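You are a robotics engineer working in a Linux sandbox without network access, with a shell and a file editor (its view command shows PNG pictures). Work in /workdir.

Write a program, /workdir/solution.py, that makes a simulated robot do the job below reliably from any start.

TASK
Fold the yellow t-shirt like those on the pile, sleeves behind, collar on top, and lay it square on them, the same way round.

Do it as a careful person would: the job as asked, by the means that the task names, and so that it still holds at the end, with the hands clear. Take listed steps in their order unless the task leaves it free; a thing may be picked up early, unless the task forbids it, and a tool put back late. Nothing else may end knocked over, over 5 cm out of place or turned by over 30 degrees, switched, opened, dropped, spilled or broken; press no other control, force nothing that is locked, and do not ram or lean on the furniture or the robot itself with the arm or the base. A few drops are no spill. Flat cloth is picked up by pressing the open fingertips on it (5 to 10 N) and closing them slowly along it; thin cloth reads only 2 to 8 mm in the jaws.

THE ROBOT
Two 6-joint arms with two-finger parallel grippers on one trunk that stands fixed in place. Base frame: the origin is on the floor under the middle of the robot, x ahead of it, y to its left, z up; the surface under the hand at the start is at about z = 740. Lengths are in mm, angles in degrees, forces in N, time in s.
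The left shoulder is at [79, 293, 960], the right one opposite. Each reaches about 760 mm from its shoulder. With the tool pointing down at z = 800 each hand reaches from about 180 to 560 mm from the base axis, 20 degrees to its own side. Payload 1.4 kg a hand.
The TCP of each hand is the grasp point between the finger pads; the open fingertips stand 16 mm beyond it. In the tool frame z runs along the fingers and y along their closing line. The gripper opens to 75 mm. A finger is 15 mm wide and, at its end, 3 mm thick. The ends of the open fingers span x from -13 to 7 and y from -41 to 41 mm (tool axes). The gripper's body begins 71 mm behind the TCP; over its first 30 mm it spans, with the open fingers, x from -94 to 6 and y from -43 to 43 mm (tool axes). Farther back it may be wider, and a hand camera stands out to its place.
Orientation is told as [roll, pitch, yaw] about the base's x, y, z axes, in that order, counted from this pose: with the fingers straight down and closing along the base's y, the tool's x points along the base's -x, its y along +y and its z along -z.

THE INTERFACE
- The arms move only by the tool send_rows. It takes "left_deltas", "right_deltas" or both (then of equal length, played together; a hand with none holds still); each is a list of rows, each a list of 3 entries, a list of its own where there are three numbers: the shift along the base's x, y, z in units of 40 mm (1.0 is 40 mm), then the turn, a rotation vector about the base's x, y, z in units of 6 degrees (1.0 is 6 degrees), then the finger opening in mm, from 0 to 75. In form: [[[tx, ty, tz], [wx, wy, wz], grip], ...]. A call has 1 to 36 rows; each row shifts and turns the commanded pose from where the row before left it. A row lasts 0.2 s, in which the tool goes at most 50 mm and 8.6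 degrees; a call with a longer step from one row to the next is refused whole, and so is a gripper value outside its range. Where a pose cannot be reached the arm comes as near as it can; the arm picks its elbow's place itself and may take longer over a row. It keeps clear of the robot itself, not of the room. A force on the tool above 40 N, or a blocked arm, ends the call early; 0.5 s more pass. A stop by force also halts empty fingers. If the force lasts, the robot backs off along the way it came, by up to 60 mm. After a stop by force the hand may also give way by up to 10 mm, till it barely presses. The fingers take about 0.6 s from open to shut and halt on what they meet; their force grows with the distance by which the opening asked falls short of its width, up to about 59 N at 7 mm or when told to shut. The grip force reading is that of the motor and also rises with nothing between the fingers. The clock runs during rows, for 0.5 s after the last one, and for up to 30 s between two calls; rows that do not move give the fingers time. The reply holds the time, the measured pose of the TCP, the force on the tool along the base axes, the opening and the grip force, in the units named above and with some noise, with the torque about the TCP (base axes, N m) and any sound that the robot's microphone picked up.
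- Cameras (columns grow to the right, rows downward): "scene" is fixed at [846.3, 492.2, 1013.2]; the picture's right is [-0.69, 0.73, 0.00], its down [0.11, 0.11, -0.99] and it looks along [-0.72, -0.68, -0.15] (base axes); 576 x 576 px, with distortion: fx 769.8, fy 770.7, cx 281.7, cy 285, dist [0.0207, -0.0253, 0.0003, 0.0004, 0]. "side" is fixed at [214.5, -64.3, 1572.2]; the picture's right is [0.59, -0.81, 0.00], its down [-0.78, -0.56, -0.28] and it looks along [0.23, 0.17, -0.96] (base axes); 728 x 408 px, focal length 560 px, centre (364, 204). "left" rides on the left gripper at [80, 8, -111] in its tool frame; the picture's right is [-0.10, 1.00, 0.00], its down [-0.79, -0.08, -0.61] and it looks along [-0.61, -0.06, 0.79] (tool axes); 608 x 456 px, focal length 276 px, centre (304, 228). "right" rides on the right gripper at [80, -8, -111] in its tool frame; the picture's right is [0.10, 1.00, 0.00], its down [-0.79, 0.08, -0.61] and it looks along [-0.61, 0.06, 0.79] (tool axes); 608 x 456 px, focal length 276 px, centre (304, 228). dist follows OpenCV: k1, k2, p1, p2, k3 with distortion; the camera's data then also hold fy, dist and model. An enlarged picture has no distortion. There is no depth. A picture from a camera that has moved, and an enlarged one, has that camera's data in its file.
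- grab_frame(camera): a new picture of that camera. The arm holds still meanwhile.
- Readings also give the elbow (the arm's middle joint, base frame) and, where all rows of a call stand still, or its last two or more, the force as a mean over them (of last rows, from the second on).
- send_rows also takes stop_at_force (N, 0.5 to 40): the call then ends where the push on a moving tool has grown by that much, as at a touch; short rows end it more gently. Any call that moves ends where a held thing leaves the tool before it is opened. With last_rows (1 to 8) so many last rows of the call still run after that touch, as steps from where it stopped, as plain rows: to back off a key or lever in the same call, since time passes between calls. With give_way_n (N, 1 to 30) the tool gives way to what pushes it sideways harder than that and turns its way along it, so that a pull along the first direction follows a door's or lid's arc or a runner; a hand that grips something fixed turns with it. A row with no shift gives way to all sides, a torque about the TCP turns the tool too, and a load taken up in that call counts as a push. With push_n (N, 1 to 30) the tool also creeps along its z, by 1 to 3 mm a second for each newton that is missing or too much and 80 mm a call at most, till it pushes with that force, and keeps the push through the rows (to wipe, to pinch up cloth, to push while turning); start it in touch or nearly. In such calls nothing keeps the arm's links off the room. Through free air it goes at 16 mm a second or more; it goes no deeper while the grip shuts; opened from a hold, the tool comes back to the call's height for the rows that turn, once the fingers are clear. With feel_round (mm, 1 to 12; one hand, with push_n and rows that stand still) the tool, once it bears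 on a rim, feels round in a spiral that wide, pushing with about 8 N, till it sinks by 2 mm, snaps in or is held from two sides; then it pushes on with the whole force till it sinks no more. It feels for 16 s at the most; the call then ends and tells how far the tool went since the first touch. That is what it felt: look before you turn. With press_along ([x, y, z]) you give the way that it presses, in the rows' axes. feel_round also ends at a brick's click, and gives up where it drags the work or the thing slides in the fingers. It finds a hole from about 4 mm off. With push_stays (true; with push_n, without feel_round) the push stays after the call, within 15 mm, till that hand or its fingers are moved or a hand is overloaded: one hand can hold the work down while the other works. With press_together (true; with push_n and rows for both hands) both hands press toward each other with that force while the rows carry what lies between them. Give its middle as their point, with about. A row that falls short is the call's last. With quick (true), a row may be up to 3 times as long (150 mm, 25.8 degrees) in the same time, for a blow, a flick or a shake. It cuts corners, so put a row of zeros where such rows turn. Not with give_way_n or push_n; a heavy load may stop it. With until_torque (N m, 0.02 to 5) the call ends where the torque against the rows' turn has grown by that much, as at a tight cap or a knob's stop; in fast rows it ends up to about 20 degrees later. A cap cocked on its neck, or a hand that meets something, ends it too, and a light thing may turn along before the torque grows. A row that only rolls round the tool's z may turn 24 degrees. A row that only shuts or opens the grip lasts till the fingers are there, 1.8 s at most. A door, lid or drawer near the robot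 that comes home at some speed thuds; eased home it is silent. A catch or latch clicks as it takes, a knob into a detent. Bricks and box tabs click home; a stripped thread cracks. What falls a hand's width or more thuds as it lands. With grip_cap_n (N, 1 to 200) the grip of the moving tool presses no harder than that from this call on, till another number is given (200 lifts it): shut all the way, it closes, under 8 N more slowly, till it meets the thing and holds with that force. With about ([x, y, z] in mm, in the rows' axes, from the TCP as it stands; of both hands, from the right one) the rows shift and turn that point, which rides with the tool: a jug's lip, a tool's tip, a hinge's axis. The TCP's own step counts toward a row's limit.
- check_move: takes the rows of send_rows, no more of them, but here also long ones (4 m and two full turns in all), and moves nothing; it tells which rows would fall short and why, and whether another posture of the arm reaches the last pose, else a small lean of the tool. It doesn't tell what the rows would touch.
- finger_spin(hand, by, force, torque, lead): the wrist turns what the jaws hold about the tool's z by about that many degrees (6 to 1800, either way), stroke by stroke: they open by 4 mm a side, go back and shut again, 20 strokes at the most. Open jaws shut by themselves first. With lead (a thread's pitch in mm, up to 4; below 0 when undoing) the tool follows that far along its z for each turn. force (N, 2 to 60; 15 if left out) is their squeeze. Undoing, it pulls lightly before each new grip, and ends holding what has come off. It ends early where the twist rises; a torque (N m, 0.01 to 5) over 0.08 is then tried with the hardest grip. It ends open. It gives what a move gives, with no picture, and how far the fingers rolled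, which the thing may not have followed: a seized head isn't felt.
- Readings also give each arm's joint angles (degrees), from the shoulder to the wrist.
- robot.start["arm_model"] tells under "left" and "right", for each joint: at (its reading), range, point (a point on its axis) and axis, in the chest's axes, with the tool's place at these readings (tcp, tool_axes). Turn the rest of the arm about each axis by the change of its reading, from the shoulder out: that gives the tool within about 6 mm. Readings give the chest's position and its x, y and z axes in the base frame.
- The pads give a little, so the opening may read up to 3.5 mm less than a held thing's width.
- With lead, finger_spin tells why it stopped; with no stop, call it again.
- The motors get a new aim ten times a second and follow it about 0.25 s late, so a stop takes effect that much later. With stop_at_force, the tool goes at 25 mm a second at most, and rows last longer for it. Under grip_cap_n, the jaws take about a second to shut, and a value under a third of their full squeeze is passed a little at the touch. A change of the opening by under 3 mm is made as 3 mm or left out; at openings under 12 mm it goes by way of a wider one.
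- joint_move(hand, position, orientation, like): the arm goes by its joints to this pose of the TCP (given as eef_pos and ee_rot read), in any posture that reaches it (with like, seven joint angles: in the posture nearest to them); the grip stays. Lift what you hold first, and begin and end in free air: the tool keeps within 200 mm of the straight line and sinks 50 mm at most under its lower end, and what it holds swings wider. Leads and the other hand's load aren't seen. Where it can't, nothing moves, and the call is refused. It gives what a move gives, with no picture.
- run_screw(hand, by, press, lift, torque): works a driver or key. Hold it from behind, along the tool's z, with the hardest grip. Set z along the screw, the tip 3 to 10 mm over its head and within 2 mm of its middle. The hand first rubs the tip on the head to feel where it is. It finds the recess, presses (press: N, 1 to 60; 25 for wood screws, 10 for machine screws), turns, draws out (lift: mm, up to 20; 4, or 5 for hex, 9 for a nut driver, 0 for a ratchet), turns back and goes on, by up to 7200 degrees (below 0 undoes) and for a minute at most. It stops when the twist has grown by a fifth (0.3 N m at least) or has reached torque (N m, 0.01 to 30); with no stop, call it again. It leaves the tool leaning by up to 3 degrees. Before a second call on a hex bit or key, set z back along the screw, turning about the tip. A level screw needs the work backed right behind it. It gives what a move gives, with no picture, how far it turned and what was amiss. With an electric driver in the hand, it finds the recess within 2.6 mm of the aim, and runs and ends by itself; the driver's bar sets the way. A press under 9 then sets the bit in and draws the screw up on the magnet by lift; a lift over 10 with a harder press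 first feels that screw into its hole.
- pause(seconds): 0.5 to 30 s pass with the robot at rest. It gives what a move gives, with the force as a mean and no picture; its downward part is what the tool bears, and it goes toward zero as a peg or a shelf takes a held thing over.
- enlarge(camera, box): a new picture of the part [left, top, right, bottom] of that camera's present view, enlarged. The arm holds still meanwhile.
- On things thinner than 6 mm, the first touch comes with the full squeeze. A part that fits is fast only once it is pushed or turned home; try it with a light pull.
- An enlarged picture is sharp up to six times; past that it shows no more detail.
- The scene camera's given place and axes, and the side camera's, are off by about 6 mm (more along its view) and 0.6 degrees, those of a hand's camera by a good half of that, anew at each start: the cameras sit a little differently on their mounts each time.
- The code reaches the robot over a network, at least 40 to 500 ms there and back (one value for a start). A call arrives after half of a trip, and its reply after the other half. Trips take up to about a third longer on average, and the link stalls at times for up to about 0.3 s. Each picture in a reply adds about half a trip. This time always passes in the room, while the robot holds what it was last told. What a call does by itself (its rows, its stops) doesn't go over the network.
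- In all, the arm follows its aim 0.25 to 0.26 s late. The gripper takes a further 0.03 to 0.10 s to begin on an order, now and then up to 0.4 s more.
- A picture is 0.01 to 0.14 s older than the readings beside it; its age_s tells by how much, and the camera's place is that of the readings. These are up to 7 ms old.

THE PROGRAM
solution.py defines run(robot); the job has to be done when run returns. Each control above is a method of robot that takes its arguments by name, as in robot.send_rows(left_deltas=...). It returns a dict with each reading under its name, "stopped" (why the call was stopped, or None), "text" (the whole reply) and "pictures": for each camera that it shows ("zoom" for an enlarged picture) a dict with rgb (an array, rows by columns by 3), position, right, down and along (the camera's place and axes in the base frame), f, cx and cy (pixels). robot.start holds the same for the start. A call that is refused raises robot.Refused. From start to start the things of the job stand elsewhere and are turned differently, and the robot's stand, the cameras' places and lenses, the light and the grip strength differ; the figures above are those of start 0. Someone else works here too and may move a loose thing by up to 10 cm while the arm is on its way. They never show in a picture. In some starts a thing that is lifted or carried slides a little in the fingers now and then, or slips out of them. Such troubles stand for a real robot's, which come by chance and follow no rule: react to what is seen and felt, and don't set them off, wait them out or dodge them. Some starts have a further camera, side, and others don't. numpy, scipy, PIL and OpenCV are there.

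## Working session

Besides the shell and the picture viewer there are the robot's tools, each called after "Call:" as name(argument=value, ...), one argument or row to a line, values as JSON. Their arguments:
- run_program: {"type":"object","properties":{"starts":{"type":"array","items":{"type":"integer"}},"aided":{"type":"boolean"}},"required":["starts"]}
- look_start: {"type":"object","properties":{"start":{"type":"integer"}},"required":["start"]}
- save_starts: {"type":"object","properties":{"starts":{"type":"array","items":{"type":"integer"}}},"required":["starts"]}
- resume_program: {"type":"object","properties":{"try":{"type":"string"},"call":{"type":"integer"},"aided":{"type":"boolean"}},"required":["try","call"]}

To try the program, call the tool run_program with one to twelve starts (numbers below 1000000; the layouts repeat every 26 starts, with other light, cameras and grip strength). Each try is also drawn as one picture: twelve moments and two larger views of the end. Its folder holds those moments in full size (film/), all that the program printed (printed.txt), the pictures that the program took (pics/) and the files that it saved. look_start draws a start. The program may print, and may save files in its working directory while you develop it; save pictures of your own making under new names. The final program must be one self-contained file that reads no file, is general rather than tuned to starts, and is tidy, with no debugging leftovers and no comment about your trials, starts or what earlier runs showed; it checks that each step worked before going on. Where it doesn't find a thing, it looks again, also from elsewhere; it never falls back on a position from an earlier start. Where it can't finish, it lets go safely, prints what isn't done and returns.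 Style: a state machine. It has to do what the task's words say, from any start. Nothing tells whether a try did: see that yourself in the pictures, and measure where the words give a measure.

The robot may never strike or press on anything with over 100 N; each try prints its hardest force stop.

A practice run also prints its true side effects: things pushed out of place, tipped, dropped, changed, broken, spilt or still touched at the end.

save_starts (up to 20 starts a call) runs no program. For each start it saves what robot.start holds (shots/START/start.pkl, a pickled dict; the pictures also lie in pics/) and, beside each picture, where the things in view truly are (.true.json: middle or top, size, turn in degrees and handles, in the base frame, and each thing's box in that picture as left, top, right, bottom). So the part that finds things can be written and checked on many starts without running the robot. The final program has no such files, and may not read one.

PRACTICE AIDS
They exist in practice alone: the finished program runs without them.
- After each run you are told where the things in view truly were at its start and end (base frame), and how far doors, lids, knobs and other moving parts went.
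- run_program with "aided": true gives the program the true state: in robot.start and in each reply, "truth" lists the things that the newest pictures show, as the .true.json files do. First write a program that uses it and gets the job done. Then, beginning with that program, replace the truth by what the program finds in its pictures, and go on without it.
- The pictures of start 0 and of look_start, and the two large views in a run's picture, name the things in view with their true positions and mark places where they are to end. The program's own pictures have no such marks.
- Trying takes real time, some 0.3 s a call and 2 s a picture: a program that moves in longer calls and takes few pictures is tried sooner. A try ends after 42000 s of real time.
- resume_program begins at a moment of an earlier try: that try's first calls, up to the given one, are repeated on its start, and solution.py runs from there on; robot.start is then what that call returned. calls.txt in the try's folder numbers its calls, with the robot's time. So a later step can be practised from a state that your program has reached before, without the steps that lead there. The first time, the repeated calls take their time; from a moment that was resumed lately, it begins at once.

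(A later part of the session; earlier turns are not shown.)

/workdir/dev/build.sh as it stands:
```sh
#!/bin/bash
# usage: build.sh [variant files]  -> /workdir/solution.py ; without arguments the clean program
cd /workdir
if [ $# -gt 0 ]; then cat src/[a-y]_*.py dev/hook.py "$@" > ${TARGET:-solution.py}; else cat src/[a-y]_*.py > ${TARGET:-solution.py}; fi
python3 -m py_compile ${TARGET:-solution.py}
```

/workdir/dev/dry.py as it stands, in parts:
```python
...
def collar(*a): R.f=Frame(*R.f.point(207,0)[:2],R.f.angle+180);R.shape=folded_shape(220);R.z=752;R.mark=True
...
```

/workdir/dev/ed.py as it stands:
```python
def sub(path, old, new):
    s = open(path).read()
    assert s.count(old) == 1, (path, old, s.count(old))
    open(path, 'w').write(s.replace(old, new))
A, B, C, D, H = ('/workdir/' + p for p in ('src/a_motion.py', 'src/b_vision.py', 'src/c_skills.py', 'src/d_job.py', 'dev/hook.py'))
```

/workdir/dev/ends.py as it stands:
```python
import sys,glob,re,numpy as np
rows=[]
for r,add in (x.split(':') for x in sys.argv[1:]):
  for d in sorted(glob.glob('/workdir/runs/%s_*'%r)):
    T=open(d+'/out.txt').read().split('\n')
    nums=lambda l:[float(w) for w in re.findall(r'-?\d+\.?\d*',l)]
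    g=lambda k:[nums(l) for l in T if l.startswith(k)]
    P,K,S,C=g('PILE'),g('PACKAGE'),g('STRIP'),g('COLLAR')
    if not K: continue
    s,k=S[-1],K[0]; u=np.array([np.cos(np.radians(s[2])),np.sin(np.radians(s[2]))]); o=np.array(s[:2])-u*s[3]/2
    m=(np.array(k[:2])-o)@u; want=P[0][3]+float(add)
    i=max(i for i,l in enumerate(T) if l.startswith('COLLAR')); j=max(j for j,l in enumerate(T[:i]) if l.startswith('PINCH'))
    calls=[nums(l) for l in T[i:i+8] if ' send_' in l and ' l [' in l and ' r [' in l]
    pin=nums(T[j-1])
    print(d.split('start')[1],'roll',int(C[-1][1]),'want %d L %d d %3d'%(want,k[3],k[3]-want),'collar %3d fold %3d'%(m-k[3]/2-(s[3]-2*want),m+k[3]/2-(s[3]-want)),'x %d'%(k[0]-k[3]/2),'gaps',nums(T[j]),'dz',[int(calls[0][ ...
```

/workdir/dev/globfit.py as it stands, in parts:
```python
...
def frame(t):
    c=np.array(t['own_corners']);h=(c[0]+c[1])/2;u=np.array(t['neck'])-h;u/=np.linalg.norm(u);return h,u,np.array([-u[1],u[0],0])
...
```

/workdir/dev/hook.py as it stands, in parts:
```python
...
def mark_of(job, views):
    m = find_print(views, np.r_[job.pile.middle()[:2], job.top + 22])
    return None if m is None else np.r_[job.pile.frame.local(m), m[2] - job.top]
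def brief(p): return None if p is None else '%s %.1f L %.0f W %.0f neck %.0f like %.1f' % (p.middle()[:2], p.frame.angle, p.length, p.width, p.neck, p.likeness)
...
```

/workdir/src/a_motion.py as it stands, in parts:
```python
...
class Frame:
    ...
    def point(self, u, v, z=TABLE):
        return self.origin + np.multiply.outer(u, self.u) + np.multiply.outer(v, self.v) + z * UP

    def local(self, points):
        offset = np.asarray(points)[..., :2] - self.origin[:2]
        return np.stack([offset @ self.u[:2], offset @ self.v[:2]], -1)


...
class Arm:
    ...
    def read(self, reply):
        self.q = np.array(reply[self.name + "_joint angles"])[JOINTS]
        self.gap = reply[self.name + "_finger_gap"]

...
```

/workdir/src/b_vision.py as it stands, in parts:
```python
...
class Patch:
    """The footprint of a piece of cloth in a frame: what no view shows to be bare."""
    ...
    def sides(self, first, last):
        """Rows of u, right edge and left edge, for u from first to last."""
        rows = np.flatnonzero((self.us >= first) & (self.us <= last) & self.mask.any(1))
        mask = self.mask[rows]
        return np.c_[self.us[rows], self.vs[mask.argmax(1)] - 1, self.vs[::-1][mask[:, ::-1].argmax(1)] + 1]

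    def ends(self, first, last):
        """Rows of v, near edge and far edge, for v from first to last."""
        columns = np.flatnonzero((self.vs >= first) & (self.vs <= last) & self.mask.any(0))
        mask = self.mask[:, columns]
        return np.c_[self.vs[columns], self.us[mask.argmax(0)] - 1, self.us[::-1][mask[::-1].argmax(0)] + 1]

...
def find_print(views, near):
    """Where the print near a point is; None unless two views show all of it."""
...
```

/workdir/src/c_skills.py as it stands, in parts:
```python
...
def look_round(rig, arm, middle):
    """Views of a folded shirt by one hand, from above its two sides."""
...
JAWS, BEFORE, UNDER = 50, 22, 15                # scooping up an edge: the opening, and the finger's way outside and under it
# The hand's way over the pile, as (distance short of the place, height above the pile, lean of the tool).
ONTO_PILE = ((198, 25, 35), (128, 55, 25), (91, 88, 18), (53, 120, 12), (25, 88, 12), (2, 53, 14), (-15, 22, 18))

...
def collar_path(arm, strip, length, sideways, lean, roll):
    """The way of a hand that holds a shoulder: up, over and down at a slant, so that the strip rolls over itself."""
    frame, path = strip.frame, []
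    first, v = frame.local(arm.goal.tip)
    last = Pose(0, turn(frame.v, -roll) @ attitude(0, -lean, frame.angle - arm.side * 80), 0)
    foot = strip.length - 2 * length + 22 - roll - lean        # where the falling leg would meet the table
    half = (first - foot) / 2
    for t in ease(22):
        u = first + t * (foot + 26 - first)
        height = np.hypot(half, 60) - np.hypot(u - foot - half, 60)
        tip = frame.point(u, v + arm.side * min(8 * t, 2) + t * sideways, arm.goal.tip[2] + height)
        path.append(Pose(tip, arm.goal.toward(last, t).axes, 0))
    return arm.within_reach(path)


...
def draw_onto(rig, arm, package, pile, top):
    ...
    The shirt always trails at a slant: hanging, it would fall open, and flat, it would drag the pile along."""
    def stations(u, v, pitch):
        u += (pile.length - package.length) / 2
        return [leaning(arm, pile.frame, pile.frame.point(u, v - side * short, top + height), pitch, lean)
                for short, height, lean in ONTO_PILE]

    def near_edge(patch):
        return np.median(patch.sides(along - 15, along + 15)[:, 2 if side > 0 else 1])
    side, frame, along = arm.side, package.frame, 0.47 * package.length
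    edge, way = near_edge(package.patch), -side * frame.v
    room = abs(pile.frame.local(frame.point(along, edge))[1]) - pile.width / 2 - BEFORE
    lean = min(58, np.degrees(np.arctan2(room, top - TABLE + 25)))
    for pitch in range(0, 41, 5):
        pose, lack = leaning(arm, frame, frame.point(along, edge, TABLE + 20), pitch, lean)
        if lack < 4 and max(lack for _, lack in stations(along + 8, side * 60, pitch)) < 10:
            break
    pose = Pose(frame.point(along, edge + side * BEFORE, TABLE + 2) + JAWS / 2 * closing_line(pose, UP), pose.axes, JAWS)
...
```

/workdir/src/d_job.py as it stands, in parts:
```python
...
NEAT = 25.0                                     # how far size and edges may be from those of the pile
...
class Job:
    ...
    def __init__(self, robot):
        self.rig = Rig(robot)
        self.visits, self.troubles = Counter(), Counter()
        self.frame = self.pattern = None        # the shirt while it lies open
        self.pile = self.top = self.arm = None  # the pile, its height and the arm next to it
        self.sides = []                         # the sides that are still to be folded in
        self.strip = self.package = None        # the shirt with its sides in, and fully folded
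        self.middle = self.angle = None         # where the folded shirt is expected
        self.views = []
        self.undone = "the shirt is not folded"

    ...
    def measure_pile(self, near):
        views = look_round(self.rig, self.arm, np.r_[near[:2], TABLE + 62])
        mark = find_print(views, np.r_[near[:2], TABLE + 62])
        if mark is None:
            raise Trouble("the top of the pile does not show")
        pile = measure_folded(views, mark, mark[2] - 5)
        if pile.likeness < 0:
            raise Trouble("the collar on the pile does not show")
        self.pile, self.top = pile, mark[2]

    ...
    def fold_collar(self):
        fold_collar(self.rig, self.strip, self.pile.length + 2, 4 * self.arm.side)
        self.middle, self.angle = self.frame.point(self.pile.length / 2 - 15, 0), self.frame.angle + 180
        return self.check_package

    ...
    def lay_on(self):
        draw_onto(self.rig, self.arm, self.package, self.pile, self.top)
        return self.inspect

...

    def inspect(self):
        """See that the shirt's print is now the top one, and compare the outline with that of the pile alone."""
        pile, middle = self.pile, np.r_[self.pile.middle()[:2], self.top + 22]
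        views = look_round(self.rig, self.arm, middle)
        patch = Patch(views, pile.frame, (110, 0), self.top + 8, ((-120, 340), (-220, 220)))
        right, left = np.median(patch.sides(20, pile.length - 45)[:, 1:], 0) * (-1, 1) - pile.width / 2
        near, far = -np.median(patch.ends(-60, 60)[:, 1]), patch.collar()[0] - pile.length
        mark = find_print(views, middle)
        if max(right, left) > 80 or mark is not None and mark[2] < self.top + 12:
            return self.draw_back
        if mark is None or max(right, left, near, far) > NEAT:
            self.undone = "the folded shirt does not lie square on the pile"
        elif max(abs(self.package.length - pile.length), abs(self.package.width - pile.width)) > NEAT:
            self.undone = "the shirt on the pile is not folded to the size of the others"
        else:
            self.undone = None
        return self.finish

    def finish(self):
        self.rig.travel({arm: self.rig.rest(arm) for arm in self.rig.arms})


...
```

Call:
run_program(
  starts=[2704,2708,2712,2716,2719,2728,2734,2738,2742,2743,2751,2754],
  aided=true,
)

```text
start 2704: the program ran to its end; ended at 209 s after 165 calls; force stops 0; side effects: none; picture: runs/038_start2704/film.png
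truly, at the start (base frame, mm): yellow t-shirt middle [519.0, 19.0, 742.0], its own corners (two of the hem, then the upper outer ends) [[313.0, -179.0, 742.0], [266.0, 151.0, 742.0], [597.0, 285.0, 743.0], [668.0, -215.0, 743.0]], the middle of its top edge [720.0, 47.0, 742.0], 100% lying open; folded yellow t-shirt middle [456.0, -316.0, 792.0], turned -99.0 degrees; folded yellow t-shirt middle [458.0, -329.0, 771.0], turned -98.0 degrees; folded yellow t-shirt middle [464.0, -325.0, 750.0], turned -100.0 degrees
truly, at the end (base frame, mm): yellow t-shirt middle [329.0, -5.0, 754.0], its own corners (two of the hem, then the upper outer ends) [[261.0, -39.0, 749.0], [267.0, 44.0, 753.0], [299.0, -24.0, 746.0], [295.0, 31.0, 757.0]], the middle of its top edge [280.0, 1.0, 768.0], 27% lying open; folded yellow t-shirt middle [456.0, -316.0, 792.0], turned -99.0 degrees; folded yellow t-shirt middle [458.0, -329.0, 771.0], turned -98.0 degrees; folded yellow t-shirt middle [464.0, -325.0, 750.0], turned -100.0 degrees

start 2708: the program ran to its end; ended at 201 s after 165 calls; force stops 0; side effects: none; picture: runs/038_start2708/film.png
truly, at the start (base frame, mm): yellow t-shirt middle [430.0, 33.0, 742.0], its own corners (two of the hem, then the upper outer ends) [[202.0, -138.0, 742.0], [195.0, 195.0, 742.0], [540.0, 288.0, 743.0], [550.0, -217.0, 743.0]], the middle of its top edge [633.0, 37.0, 742.0], 100% lying open; folded yellow t-shirt middle [444.0, -409.0, 792.0], turned -104.0 degrees; folded yellow t-shirt middle [445.0, -422.0, 771.0], turned -103.0 degrees; folded yellow t-shirt middle [451.0, -415.0, 750.0], turned -106.0 degrees
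truly, at the end (base frame, mm): yellow t-shirt middle [339.0, 10.0, 754.0], its own corners (two of the hem, then the upper outer ends) [[265.0, -13.0, 749.0], [267.0, 32.0, 748.0], [315.0, -9.0, 748.0], [302.0, 57.0, 753.0]], the middle of its top edge [220.0, 10.0, 742.0], 28% lying open

start 2712: the program ran to its end; ended at 189 s after 165 calls; force stops 0; side effects: none; picture: runs/038_start2712/film.png
truly, at the start (base frame, mm): yellow t-shirt middle [476.0, 73.0, 742.0], its own corners (two of the hem, then the upper outer ends) [[313.0, -161.0, 742.0], [202.0, 153.0, 742.0], [500.0, 349.0, 743.0], [668.0, -127.0, 743.0]], the middle of its top edge [667.0, 141.0, 742.0], 100% lying open; folded yellow t-shirt middle [367.0, -401.0, 792.0], turned -103.0 degrees; folded yellow t-shirt middle [368.0, -414.0, 771.0], turned -102.0 degrees; folded yellow t-shirt middle [374.0, -408.0, 750.0], turned -105.0 degrees
truly, at the end (base frame, mm): yellow t-shirt middle [324.0, -16.0, 753.0], its own corners (two of the hem, then the upper outer ends) [[253.0, -49.0, 752.0], [254.0, 34.0, 748.0], [283.0, 0.0, 745.0], [289.0, 20.0, 751.0]], the middle of its top edge [277.0, -8.0, 770.0], 27% lying open; folded yellow t-shirt middle [367.0, -401.0, 792.0], turned -103.0 degrees; folded yellow t-shirt middle [368.0, -414.0, 771.0], turned -102.0 degrees

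start 2716: the program ran to its end; ended at 182 s after 163 calls; force stops 0; side effects: none; picture: runs/038_start2716/film.png
truly, at the start (base frame, mm): yellow t-shirt middle [498.0, -28.0, 742.0], its own corners (two of the hem, then the upper outer ends) [[225.0, -112.0, 742.0], [331.0, 203.0, 742.0], [687.0, 175.0, 743.0], [527.0, -304.0, 743.0]], the middle of its top edge [690.0, -92.0, 742.0], 100% lying open; folded yellow t-shirt middle [357.0, -497.0, 792.0], turned -101.0 degrees; folded yellow t-shirt middle [358.0, -511.0, 771.0], turned -100.0 degrees; folded yellow t-shirt middle [365.0, -505.0, 750.0], turned -102.0 degrees
truly, at the end (base frame, mm): yellow t-shirt middle [315.0, 2.0, 752.0], its own corners (two of the hem, then the upper outer ends) [[244.0, -24.0, 750.0], [261.0, 68.0, 751.0], [289.0, -38.0, 749.0], [281.0, 49.0, 762.0]], the middle of its top edge [192.0, 14.0, 742.0], 30% lying open

start 2719: the program ran to its end; ended at 207 s after 163 calls; force stops 0; side effects: none; picture: runs/038_start2719/film.png
truly, at the start (base frame, mm): yellow t-shirt middle [441.0, -20.0, 742.0], its own corners (two of the hem, then the upper outer ends) [[193.0, -161.0, 742.0], [228.0, 170.0, 742.0], [581.0, 219.0, 743.0], [529.0, -283.0, 743.0]], the middle of its top edge [643.0, -41.0, 742.0], 100% lying open; folded yellow t-shirt middle [388.0, -470.0, 792.0], turned -91.0 degrees; folded yellow t-shirt middle [393.0, -477.0, 771.0], turned -90.0 degrees; folded yellow t-shirt middle [397.0, -473.0, 750.0], turned -92.0 degrees
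truly, at the end (base frame, mm): yellow t-shirt middle [354.0, -11.0, 754.0], its own corners (two of the hem, then the upper outer ends) [[271.0, -42.0, 754.0], [276.0, 28.0, 753.0], [340.0, -28.0, 745.0], [326.0, 25.0, 755.0]], the middle of its top edge [240.0, -12.0, 742.0], 27% lying open

start 2728: the program ran to its end; ended at 222 s after 161 calls; force stops 0; side effects: none; picture: runs/038_start2728/film.png
truly, at the start (base frame, mm): yellow t-shirt middle [505.0, 106.0, 742.0], its own corners (two of the hem, then the upper outer ends) [[291.0, -83.0, 742.0], [258.0, 248.0, 742.0], [594.0, 368.0, 743.0], [644.0, -134.0, 743.0]], the middle of its top edge [707.0, 126.0, 742.0], 100% lying open; folded yellow t-shirt middle [475.0, -348.0, 792.0], turned -101.0 degrees; folded yellow t-shirt middle [477.0, -363.0, 771.0], turned -100.0 degrees; folded yellow t-shirt middle [483.0, -356.0, 750.0], turned -102.0 degrees
truly, at the end (base frame, mm): yellow t-shirt middle [327.0, -23.0, 754.0], its own corners (two of the hem, then the upper outer ends) [[248.0, -44.0, 749.0], [252.0, 22.0, 748.0], [315.0, -23.0, 745.0], [328.0, -20.0, 759.0]], the middle of its top edge [213.0, -12.0, 754.0], 27% lying open; folded yellow t-shirt middle [475.0, -348.0, 792.0], turned -101.0 degrees; folded yellow t-shirt middle [477.0, -363.0, 771.0], turned -100.0 degrees; folded yellow t-shirt middle [483.0, -356.0, 750.0], turned -102.0 degrees

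start 2734: the program ran to its end; ended at 178 s after 165 calls; force stops 0; side effects: none; picture: runs/038_start2734/film.png
truly, at the start (base frame, mm): yellow t-shirt middle [430.0, 33.0, 742.0], its own corners (two of the hem, then the upper outer ends) [[202.0, -138.0, 742.0], [195.0, 195.0, 742.0], [540.0, 288.0, 743.0], [550.0, -217.0, 743.0]], the middle of its top edge [633.0, 37.0, 742.0], 100% lying open; folded yellow t-shirt middle [444.0, -409.0, 792.0], turned -104.0 degrees; folded yellow t-shirt middle [445.0, -422.0, 771.0], turned -103.0 degrees; folded yellow t-shirt middle [451.0, -415.0, 750.0], turned -106.0 degrees
truly, at the end (base frame, mm): yellow t-shirt middle [338.0, 0.0, 753.0], its own corners (two of the hem, then the upper outer ends) [[268.0, -33.0, 749.0], [269.0, 38.0, 748.0], [304.0, -12.0, 745.0], [302.0, 47.0, 763.0]], the middle of its top edge [219.0, 7.0, 742.0], 28% lying open

start 2738: the program ran to its end; ended at 187 s after 167 calls; force stops 0; side effects: none; picture: runs/038_start2738/film.png
truly, at the start (base frame, mm): yellow t-shirt middle [476.0, 73.0, 742.0], its own corners (two of the hem, then the upper outer ends) [[313.0, -161.0, 742.0], [202.0, 153.0, 742.0], [500.0, 349.0, 743.0], [668.0, -126.0, 743.0]], the middle of its top edge [667.0, 141.0, 742.0], 100% lying open; folded yellow t-shirt middle [367.0, -401.0, 792.0], turned -103.0 degrees; folded yellow t-shirt middle [368.0, -414.0, 771.0], turned -102.0 degrees; folded yellow t-shirt middle [374.0, -408.0, 750.0], turned -105.0 degrees
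truly, at the end (base frame, mm): yellow t-shirt middle [342.0, -2.0, 755.0], its own corners (two of the hem, then the upper outer ends) [[268.0, -39.0, 748.0], [263.0, 22.0, 754.0], [333.0, 23.0, 754.0], [335.0, -6.0, 745.0]], the middle of its top edge [222.0, -5.0, 742.0], 28% lying open; folded yellow t-shirt middle [367.0, -401.0, 792.0], turned -103.0 degrees; folded yellow t-shirt middle [368.0, -414.0, 771.0], turned -102.0 degrees

start 2742: the program ran to its end; ended at 184 s after 164 calls; force stops 0; side effects: none; picture: runs/038_start2742/film.png
truly, at the start (base frame, mm): yellow t-shirt middle [498.0, -28.0, 742.0], its own corners (two of the hem, then the upper outer ends) [[225.0, -112.0, 742.0], [331.0, 203.0, 742.0], [687.0, 175.0, 743.0], [527.0, -304.0, 743.0]], the middle of its top edge [690.0, -92.0, 742.0], 100% lying open; folded yellow t-shirt middle [357.0, -497.0, 792.0], turned -101.0 degrees; folded yellow t-shirt middle [358.0, -511.0, 771.0], turned -100.0 degrees; folded yellow t-shirt middle [365.0, -505.0, 750.0], turned -102.0 degrees
truly, at the end (base frame, mm): yellow t-shirt middle [334.0, 22.0, 755.0], its own corners (two of the hem, then the upper outer ends) [[272.0, -11.0, 756.0], [262.0, 41.0, 754.0], [305.0, 56.0, 749.0], [298.0, 72.0, 768.0]], the middle of its top edge [213.0, 23.0, 742.0], 27% lying open

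start 2743: the program ran to its end; ended at 181 s after 165 calls; force stops 0; side effects: none; picture: runs/038_start2743/film.png
truly, at the start (base frame, mm): yellow t-shirt middle [487.0, 62.0, 742.0], its own corners (two of the hem, then the upper outer ends) [[233.0, -67.0, 742.0], [284.0, 262.0, 742.0], [639.0, 294.0, 743.0], [562.0, -205.0, 743.0]], the middle of its top edge [687.0, 31.0, 742.0], 100% lying open; folded yellow t-shirt middle [371.0, -384.0, 792.0], turned -90.0 degrees; folded yellow t-shirt middle [378.0, -390.0, 771.0], turned -88.0 degrees; folded yellow t-shirt middle [381.0, -385.0, 750.0], turned -91.0 degrees
truly, at the end (base frame, mm): yellow t-shirt middle [347.0, -10.0, 753.0], its own corners (two of the hem, then the upper outer ends) [[280.0, -65.0, 754.0], [276.0, 25.0, 749.0], [343.0, -49.0, 753.0], [324.0, 27.0, 754.0]], the middle of its top edge [224.0, -11.0, 742.0], 28% lying open; folded yellow t-shirt middle [371.0, -384.0, 792.0], turned -90.0 degrees; folded yellow t-shirt middle [378.0, -390.0, 771.0], turned -88.0 degrees; folded yellow t-shirt middle [381.0, -385.0, 750.0], turned -91.0 degrees

start 2751: the program ran to its end; ended at 227 s after 176 calls; force stops 0; side effects: none; picture: runs/038_start2751/film.png
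truly, at the start (base frame, mm): yellow t-shirt middle [533.0, -136.0, 742.0], its own corners (two of the hem, then the upper outer ends) [[299.0, -299.0, 742.0], [305.0, 34.0, 742.0], [651.0, 114.0, 742.0], [644.0, -390.0, 743.0]], the middle of its top edge [736.0, -140.0, 742.0], 100% lying open; folded yellow t-shirt middle [405.0, -557.0, 792.0], turned -96.0 degrees; folded yellow t-shirt middle [408.0, -568.0, 771.0], turned -95.0 degrees; folded yellow t-shirt middle [414.0, -564.0, 750.0], turned -98.0 degrees
truly, at the end (base frame, mm): yellow t-shirt middle [324.0, -7.0, 753.0], its own corners (two of the hem, then the upper outer ends) [[259.0, -38.0, 755.0], [264.0, 12.0, 751.0], [292.0, -39.0, 754.0], [294.0, 25.0, 761.0]], the middle of its top edge [214.0, -5.0, 722.0], 28% lying open

start 2754: the program ran to its end; ended at 208 s after 162 calls; force stops 0; side effects: none; picture: runs/038_start2754/film.png
truly, at the start (base frame, mm): yellow t-shirt middle [505.0, 106.0, 742.0], its own corners (two of the hem, then the upper outer ends) [[291.0, -83.0, 742.0], [258.0, 248.0, 742.0], [594.0, 368.0, 743.0], [644.0, -134.0, 743.0]], the middle of its top edge [707.0, 126.0, 742.0], 100% lying open; folded yellow t-shirt middle [475.0, -348.0, 792.0], turned -101.0 degrees; folded yellow t-shirt middle [477.0, -363.0, 771.0], turned -100.0 degrees; folded yellow t-shirt middle [483.0, -356.0, 750.0], turned -102.0 degrees
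truly, at the end (base frame, mm): yellow t-shirt middle [329.0, -11.0, 753.0], its own corners (two of the hem, then the upper outer ends) [[261.0, -35.0, 750.0], [254.0, 47.0, 750.0], [314.0, -55.0, 759.0], [323.0, -11.0, 749.0]], the middle of its top edge [204.0, -9.0, 742.0], 31% lying open; folded yellow t-shirt middle [475.0, -348.0, 792.0], turned -101.0 degrees; folded yellow t-shirt middle [477.0, -363.0, 771.0], turned -100.0 degrees; folded yellow t-shirt middle [483.0, -356.0, 750.0], turned -102.0 degrees
```

```bash
cd /workdir; python3 dev/ends.py 038:2 | cut -c1-75; for d in runs/038_*; do echo ${d#*start} $(grep DRAG $d/out.txt | sed 's/\.[0-9]//g; s/DRAG//' | sed '2s/tips.*//'); done; python3 dev/fin.py 038 check_package:0
```

```text
2704 roll 8 want 216 L 197 d -19 collar -37 fold -56 x 222 gaps [2.8, 2.4] 
2708 roll 8 want 218 L 225 d   7 collar -39 fold -32 x 211 gaps [2.9, 2.6] 
2712 roll 8 want 216 L 198 d -18 collar -33 fold -51 x 224 gaps [2.6, 3.0] 
2716 roll 8 want 216 L 236 d  20 collar -69 fold -49 x 187 gaps [2.2, 2.7] 
2719 roll 8 want 217 L 219 d   2 collar -36 fold -34 x 224 gaps [2.8, 2.8] 
2728 roll 8 want 214 L 209 d  -5 collar -42 fold -47 x 222 gaps [2.5, 3.1] 
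2734 roll 8 want 214 L 225 d  11 collar -55 fold -44 x 207 gaps [3.0, 4.1] 
2738 roll 8 want 218 L 225 d   7 collar -47 fold -40 x 211 gaps [2.7, 3.1] 
2742 roll 4 want 214 L 226 d  12 collar -43 fold -31 x 210 gaps [2.9, 2.1] 
2743 roll 8 want 218 L 228 d  10 collar -50 fold -40 x 206 gaps [3.4, 2.9] 
2751 roll 8 want 221 L 214 d  -7 collar -29 fold -36 x 223 gaps [2.7, 3.6] 
2754 roll 8 want 218 L 237 d  19 collar -60 fold -41 x 202 gaps [2.7, 2.9] 
2704 held neck [32 -3] 768 c [70 -10] tips [1 48 767] [-0 -55 770] free neck [20 -0] 769 c [69 -9]
2708 held neck [29 1] 763 c [89 -3] tips [-1 54 763] [2 -58 762] free neck [-30 -2] 742 c [88 -3]
2712 held neck [26 -6] 769 c [66 -14] tips [1 54 766] [1 -61 772] free neck [19 -3] 769 c [66 -13]
2716 held neck [20 5] 767 c [62 -6] tips [0 48 770] [3 -53 770] free neck [-65 -0] 742 c [58 -7]
2719 held neck [32 -3] 771 c [93 -8] tips [2 50 764] [1 -57 765] free neck [-21 -3] 742 c [92 -7]
2728 held neck [4 -3] 768 c [62 -22] tips [-0 46 766] [0 -53 768] free neck [-51 -4] 754 c [61 -21]
2734 held neck [32 2] 770 c [77 -9] tips [0 53 762] [4 -57 765] free neck [-43 -0] 742 c [75 -9]
2738 held neck [25 -3] 769 c [83 -5] tips [0 52 761] [-0 -57 766] free neck [-38 -3] 742 c [82 -5]
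2742 held neck [21 15] 788 c [81 8] tips [2 51 771] [3 -59 763] free neck [-40 3] 742 c [80 8]
2743 held neck [33 -11] 764 c [91 -10] tips [0 48 766] [-0 -55 766] free neck [-32 -9] 742 c [90 -10]
2751 held neck [7 5] 772 c [71 2] tips [-1 56 764] [-0 -60 765] free neck [-39 6] 722 c [70 3]
2754 held neck [6 -5] 760 c [68 -13] tips [1 42 768] [-0 -54 770] free neck [-58 -9] 742 c [66 -13]
```

View /workdir/dev/v.jpg

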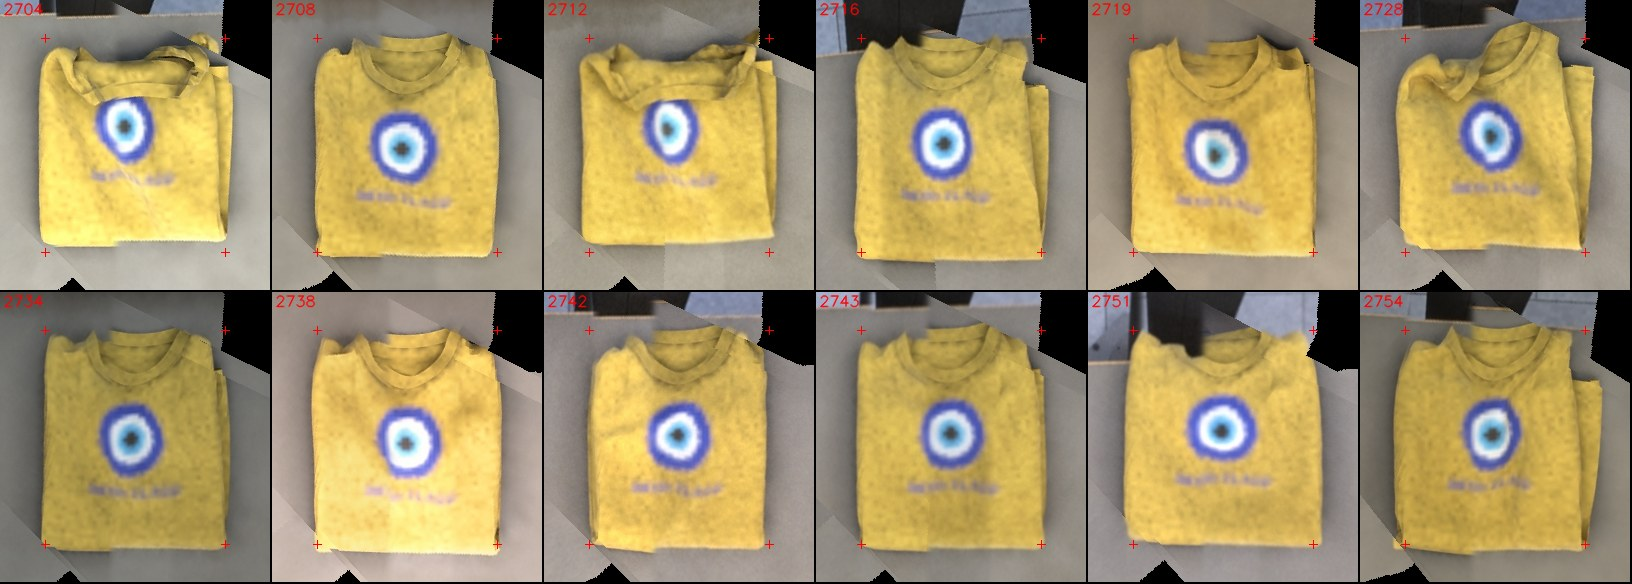

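```bash
cd /workdir && cat > dev/ends2.py <<'EOF'
import sys,glob,re,ast,numpy as np
np.set_printoptions(linewidth=200,precision=2,suppress=True)
rows=[]
for r,add in (x.split(':') for x in sys.argv[1:]):
  for d in sorted(glob.glob('/workdir/runs/%s_*'%r)):
    T=open(d+'/out.txt').read().split('\n')
    nums=lambda l:[float(w) for w in re.findall(r'-?\d+\.?\d*',l)]
    g=lambda k:[nums(l) for l in T if l.startswith(k)]
    tr=lambda k:[ast.literal_eval(l[l.index('{'):]) for l in T if l.startswith('TRUTH') and k in l.split()[1]]
    P,K,S,C,E=g('PILE'),g('PACKAGE'),g('STRIP'),g('COLLAR'),g('ERRORS')
    if not K or not tr('check_strip'): continue
    s,k=S[-1],K[0]; u=np.array([np.cos(np.radians(s[2])),np.sin(np.radians(s[2]))]); o=np.array(s[:2])-u*s[3]/2
    U=lambda p:(np.array(p,float)[...,:2]-o)@u
    a,b=tr('check_strip')[-1],tr('check_package')[0]; want=P[0][3]+float(add); m=U(k[:2])
    i=max(i for i,l in enumerate(T) if l.startswith('COLLAR')); j=max(j for j,l in enumerate(T[:i]) if l.startswith('PINCH')); pin=nums(T[j-1])
    e=np.array(E[-1]).reshape(2,15)
    row=[m+k[3]/2-(s[3]-want),s[3],U(a['neck'])-s[3],U(a['neck'])-U(a['centre']),U(a['centre']),U(b['c'][:2]).mean()-U(a['c'][:2]).mean(),U(b['neck'])-(m-k[3]/2),C[-1][1],pin[4],pin[14]]
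    rows.append(row+list(e.ravel()))
    print(d.split('start')[1],'fold %3d | L %d necktrue-L %3d neck-c %3d c %3d hem moved %3d  pkg neck true-meas %3d roll %d z %d %d'%tuple(row))
R=np.array(rows); print(np.corrcoef(R.T)[0])
EOF
python3 dev/ends2.py 034:3 036:7 038:8
```

```text
2526 fold -46 | L 439 necktrue-L   2 neck-c 204 c 237 hem moved  -5  pkg neck true-meas   9 roll 8 z 769 759
2530 fold -38 | L 444 necktrue-L  -7 neck-c 204 c 232 hem moved  -1  pkg neck true-meas   7 roll 8 z 759 762
2545 fold -26 | L 440 necktrue-L  -7 neck-c 202 c 229 hem moved  -3  pkg neck true-meas   2 roll 8 z 751 761
2561 fold -45 | L 439 necktrue-L   3 neck-c 201 c 240 hem moved  -8  pkg neck true-meas  20 roll 8 z 772 764
2563 fold -43 | L 434 necktrue-L   7 neck-c 202 c 238 hem moved  -9  pkg neck true-meas  15 roll 8 z 765 766
2566 fold -42 | L 447 necktrue-L -10 neck-c 202 c 234 hem moved  -5  pkg neck true-meas  13 roll 8 z 758 761
2573 fold -33 | L 442 necktrue-L   0 neck-c 204 c 238 hem moved  -5  pkg neck true-meas  17 roll 8 z 762 776
2576 fold -35 | L 448 necktrue-L  -8 neck-c 204 c 235 hem moved  -4  pkg neck true-meas  15 roll 8 z 765 757
2580 fold -27 | L 441 necktrue-L -12 neck-c 202 c 226 hem moved   1  pkg neck true-meas   1 roll 8 z 752 764
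2585 fold -30 | L 443 necktrue-L -10 neck-c 203 c 228 hem moved  -6  pkg neck true-meas   6 roll 8 z 764 754
2595 fold -44 | L 441 necktrue-L -17 neck-c 202 c 220 hem moved -10  pkg neck true-meas  -9 roll 8 z 750 750
2653 fold -26 | L 443 necktrue-L -11 neck-c 202 c 228 hem moved  -2  pkg neck true-meas   3 roll 8 z 754 761
2656 fold -28 | L 439 necktrue-L  -1 neck-c 203 c 234 hem moved  -5  pkg neck true-meas  12 roll 4 z 768 758
2660 fold -26 | L 439 necktrue-L  -1 neck-c 201 c 236 hem moved  -5  pkg neck true-meas  11 roll 4 z 759 763
2662 fold -28 | L 443 necktrue-L -18 neck-c 202 c 221 hem moved   0  pkg neck true-meas  -2 roll 4 z 755 754
2664 fold -47 | L 445 necktrue-L -15 neck-c 201 c 227 hem moved   0  pkg neck true-meas   1 roll 4 z 749 763
2667 fold -41 | L 440 necktrue-L   0 neck-c 202 c 238 hem moved  -6  pkg neck true-meas  16 roll 4 z 764 765
2671 fold -32 | L 440 necktrue-L  -7 neck-c 202 c 229 hem moved  -6  pkg neck true-meas   4 roll 4 z 771 752
2676 fold -38 | L 445 necktrue-L -18 neck-c 203 c 223 hem moved   0  pkg neck true-meas  -1 roll 4 z 759 748
2682 fold -20 | L 428 necktrue-L   8 neck-c 201 c 235 hem moved -12  pkg neck true-meas  14 roll 4 z 766 760
2686 fold -45 | L 444 necktrue-L -10 neck-c 203 c 230 hem moved   0  pkg neck true-meas   7 roll 8 z 757 762
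2690 fold -41 | L 443 necktrue-L -13 neck-c 202 c 227 hem moved  -2  pkg neck true-meas   1 roll 4 z 751 763
2698 fold -32 | L 440 necktrue-L -12 neck-c 203 c 224 hem moved  -4  pkg neck true-meas   2 roll 4 z 764 751
2704 fold -50 | L 441 necktrue-L   0 neck-c 202 c 238 hem moved  -8  pkg neck true-meas  57 roll 8 z 763 766
2708 fold -26 | L 438 necktrue-L   0 neck-c 202 c 235 hem moved   0  pkg neck true-meas   8 roll 8 z 768 759
2712 fold -45 | L 441 necktrue-L  -5 neck-c 202 c 233 hem moved -10  pkg neck true-meas  52 roll 8 z 759 763
2716 fold -43 | L 439 necktrue-L -10 neck-c 202 c 226 hem moved  -6  pkg neck true-meas   4 roll 8 z 751 763
2719 fold -28 | L 441 necktrue-L   0 neck-c 201 c 238 hem moved  -1  pkg neck true-meas  15 roll 8 z 764 765
2728 fold -41 | L 441 necktrue-L -16 neck-c 204 c 220 hem moved  -7  pkg neck true-meas  -9 roll 8 z 760 747
2734 fold -38 | L 437 necktrue-L   0 neck-c 203 c 234 hem moved  -4  pkg neck true-meas  11 roll 8 z 768 758
2738 fold -34 | L 441 necktrue-L  -4 neck-c 201 c 234 hem moved  -4  pkg neck true-meas  10 roll 8 z 759 762
2742 fold -25 | L 433 necktrue-L   0 neck-c 203 c 230 hem moved   1  pkg neck true-meas   2 roll 4 z 752 764
2743 fold -34 | L 441 necktrue-L   4 neck-c 203 c 242 hem moved  -1  pkg neck true-meas  17 roll 8 z 772 764
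2751 fold -30 | L 443 necktrue-L -19 neck-c 201 c 221 hem moved   0  pkg neck true-meas  -9 roll 8 z 750 750
2754 fold -35 | L 445 necktrue-L -19 neck-c 204 c 221 hem moved   0  pkg neck true-meas   1 roll 8 z 759 747
[ 1.   -0.32  0.1  -0.15 -0.04  0.3  -0.31 -0.26  0.   -0.07 -0.08  0.05  0.05 -0.    0.    0.02 -0.04 -0.04  0.16 -0.25 -0.28  0.1   0.07 -0.13 -0.25  0.05  0.18  0.11 -0.21  0.07 -0.03 -0.37 -0.2
  0.16  0.1  -0.08 -0.18 -0.07  0.12  0.26]
```

```bash
cd /workdir && rm -rf runs/034_*/v_* runs/038_*/{pics,film} && python3 - <<'EOF'
exec(open('/workdir/dev/ed.py').read())
sub(C, '''# The hand's way over the pile, as (distance short of the place, height above the pile, lean of the tool).
ONTO_PILE = ((198, 25, 35), (128, 55, 25), (91, 88, 18), (53, 120, 12), (25, 88, 12), (2, 53, 14), (-15, 22, 18))''',
'''# The hand's way over the pile, as (distance short of the place, ahead of it, height above the pile, lean of the tool).
ONTO_PILE = ((198, 0, 25, 35), (128, 0, 55, 25), (91, 0, 88, 18), (53, 0, 120, 12),
             (25, 0, 88, 12), (2, 0, 53, 14), (-15, 0, 22, 18))
BALANCE = 0.47                                  # where along its side a folded shirt is taken''')
sub(C, '''pile.frame.point(u, v - side * short, top + height), pitch, lean)
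                for short, height, lean in ONTO_PILE]''', '''pile.frame.point(u + ahead, v - side * short, top + height), pitch, lean)
                for short, ahead, height, lean in ONTO_PILE]''')
sub(C, '0.47 * package.length', 'BALANCE * package.length')
EOF
cat > dev/x4.py <<'EOF'
RESUME = lambda st: ('036_start2664', 202)
STOP = lambda job, name: name not in ('lay_on', 'inspect')
BALANCE = 0.42
ONTO_PILE = tuple((a, k, c, d) for (a, b, c, d), k in zip(ONTO_PILE, (8, 20, 30, 32, 24, 10, 0)))
EOF
dev/build.sh dev/x4.py
```

```text
(no output)
```

Call:
resume_program(
  try="036_start2664",
  call=202,
  aided=true,
)

```text
start 2664: the program ran to its end; ended at 331 s after 29 calls; force stops 0; side effects: none; picture: runs/039_start2664/film.png
truly, at the start (base frame, mm): yellow t-shirt middle [498.0, -28.0, 742.0], its own corners (two of the hem, then the upper outer ends) [[225.0, -112.0, 742.0], [331.0, 203.0, 742.0], [687.0, 175.0, 743.0], [527.0, -304.0, 743.0]], the middle of its top edge [690.0, -92.0, 742.0], 100% lying open; folded yellow t-shirt middle [357.0, -497.0, 792.0], turned -101.0 degrees; folded yellow t-shirt middle [358.0, -511.0, 771.0], turned -100.0 degrees; folded yellow t-shirt middle [365.0, -505.0, 750.0], turned -102.0 degrees
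truly, at the end (base frame, mm): yellow t-shirt middle [359.0, -501.0, 815.0], its own corners (two of the hem, then the upper outer ends) [[428.0, -466.0, 812.0], [400.0, -551.0, 816.0], [404.0, -467.0, 810.0], [389.0, -563.0, 826.0]], the middle of its top edge [455.0, -533.0, 804.0], 29% lying open; folded yellow t-shirt middle [357.0, -497.0, 792.0], turned -101.0 degrees
```

```bash
cd /workdir; grep -E 'REP|OVERH|MARK|MISS|SCOOP' $(ls -d runs/* | tail -1)/out.txt
```

```text
MISSING 0.02
SCOOP 7.7 [390.0 -200.8 750.9]
OVERHANG [-7.0 18.7 8.0 12.0]
MARK [134.3 -13.7 30.8]
REP final hem [[64, 60], [54, -29]] slv [[40, 54], [45, -43]] neck [104, 0] c [3, 12] top 841 pile [1, 15] 1
```

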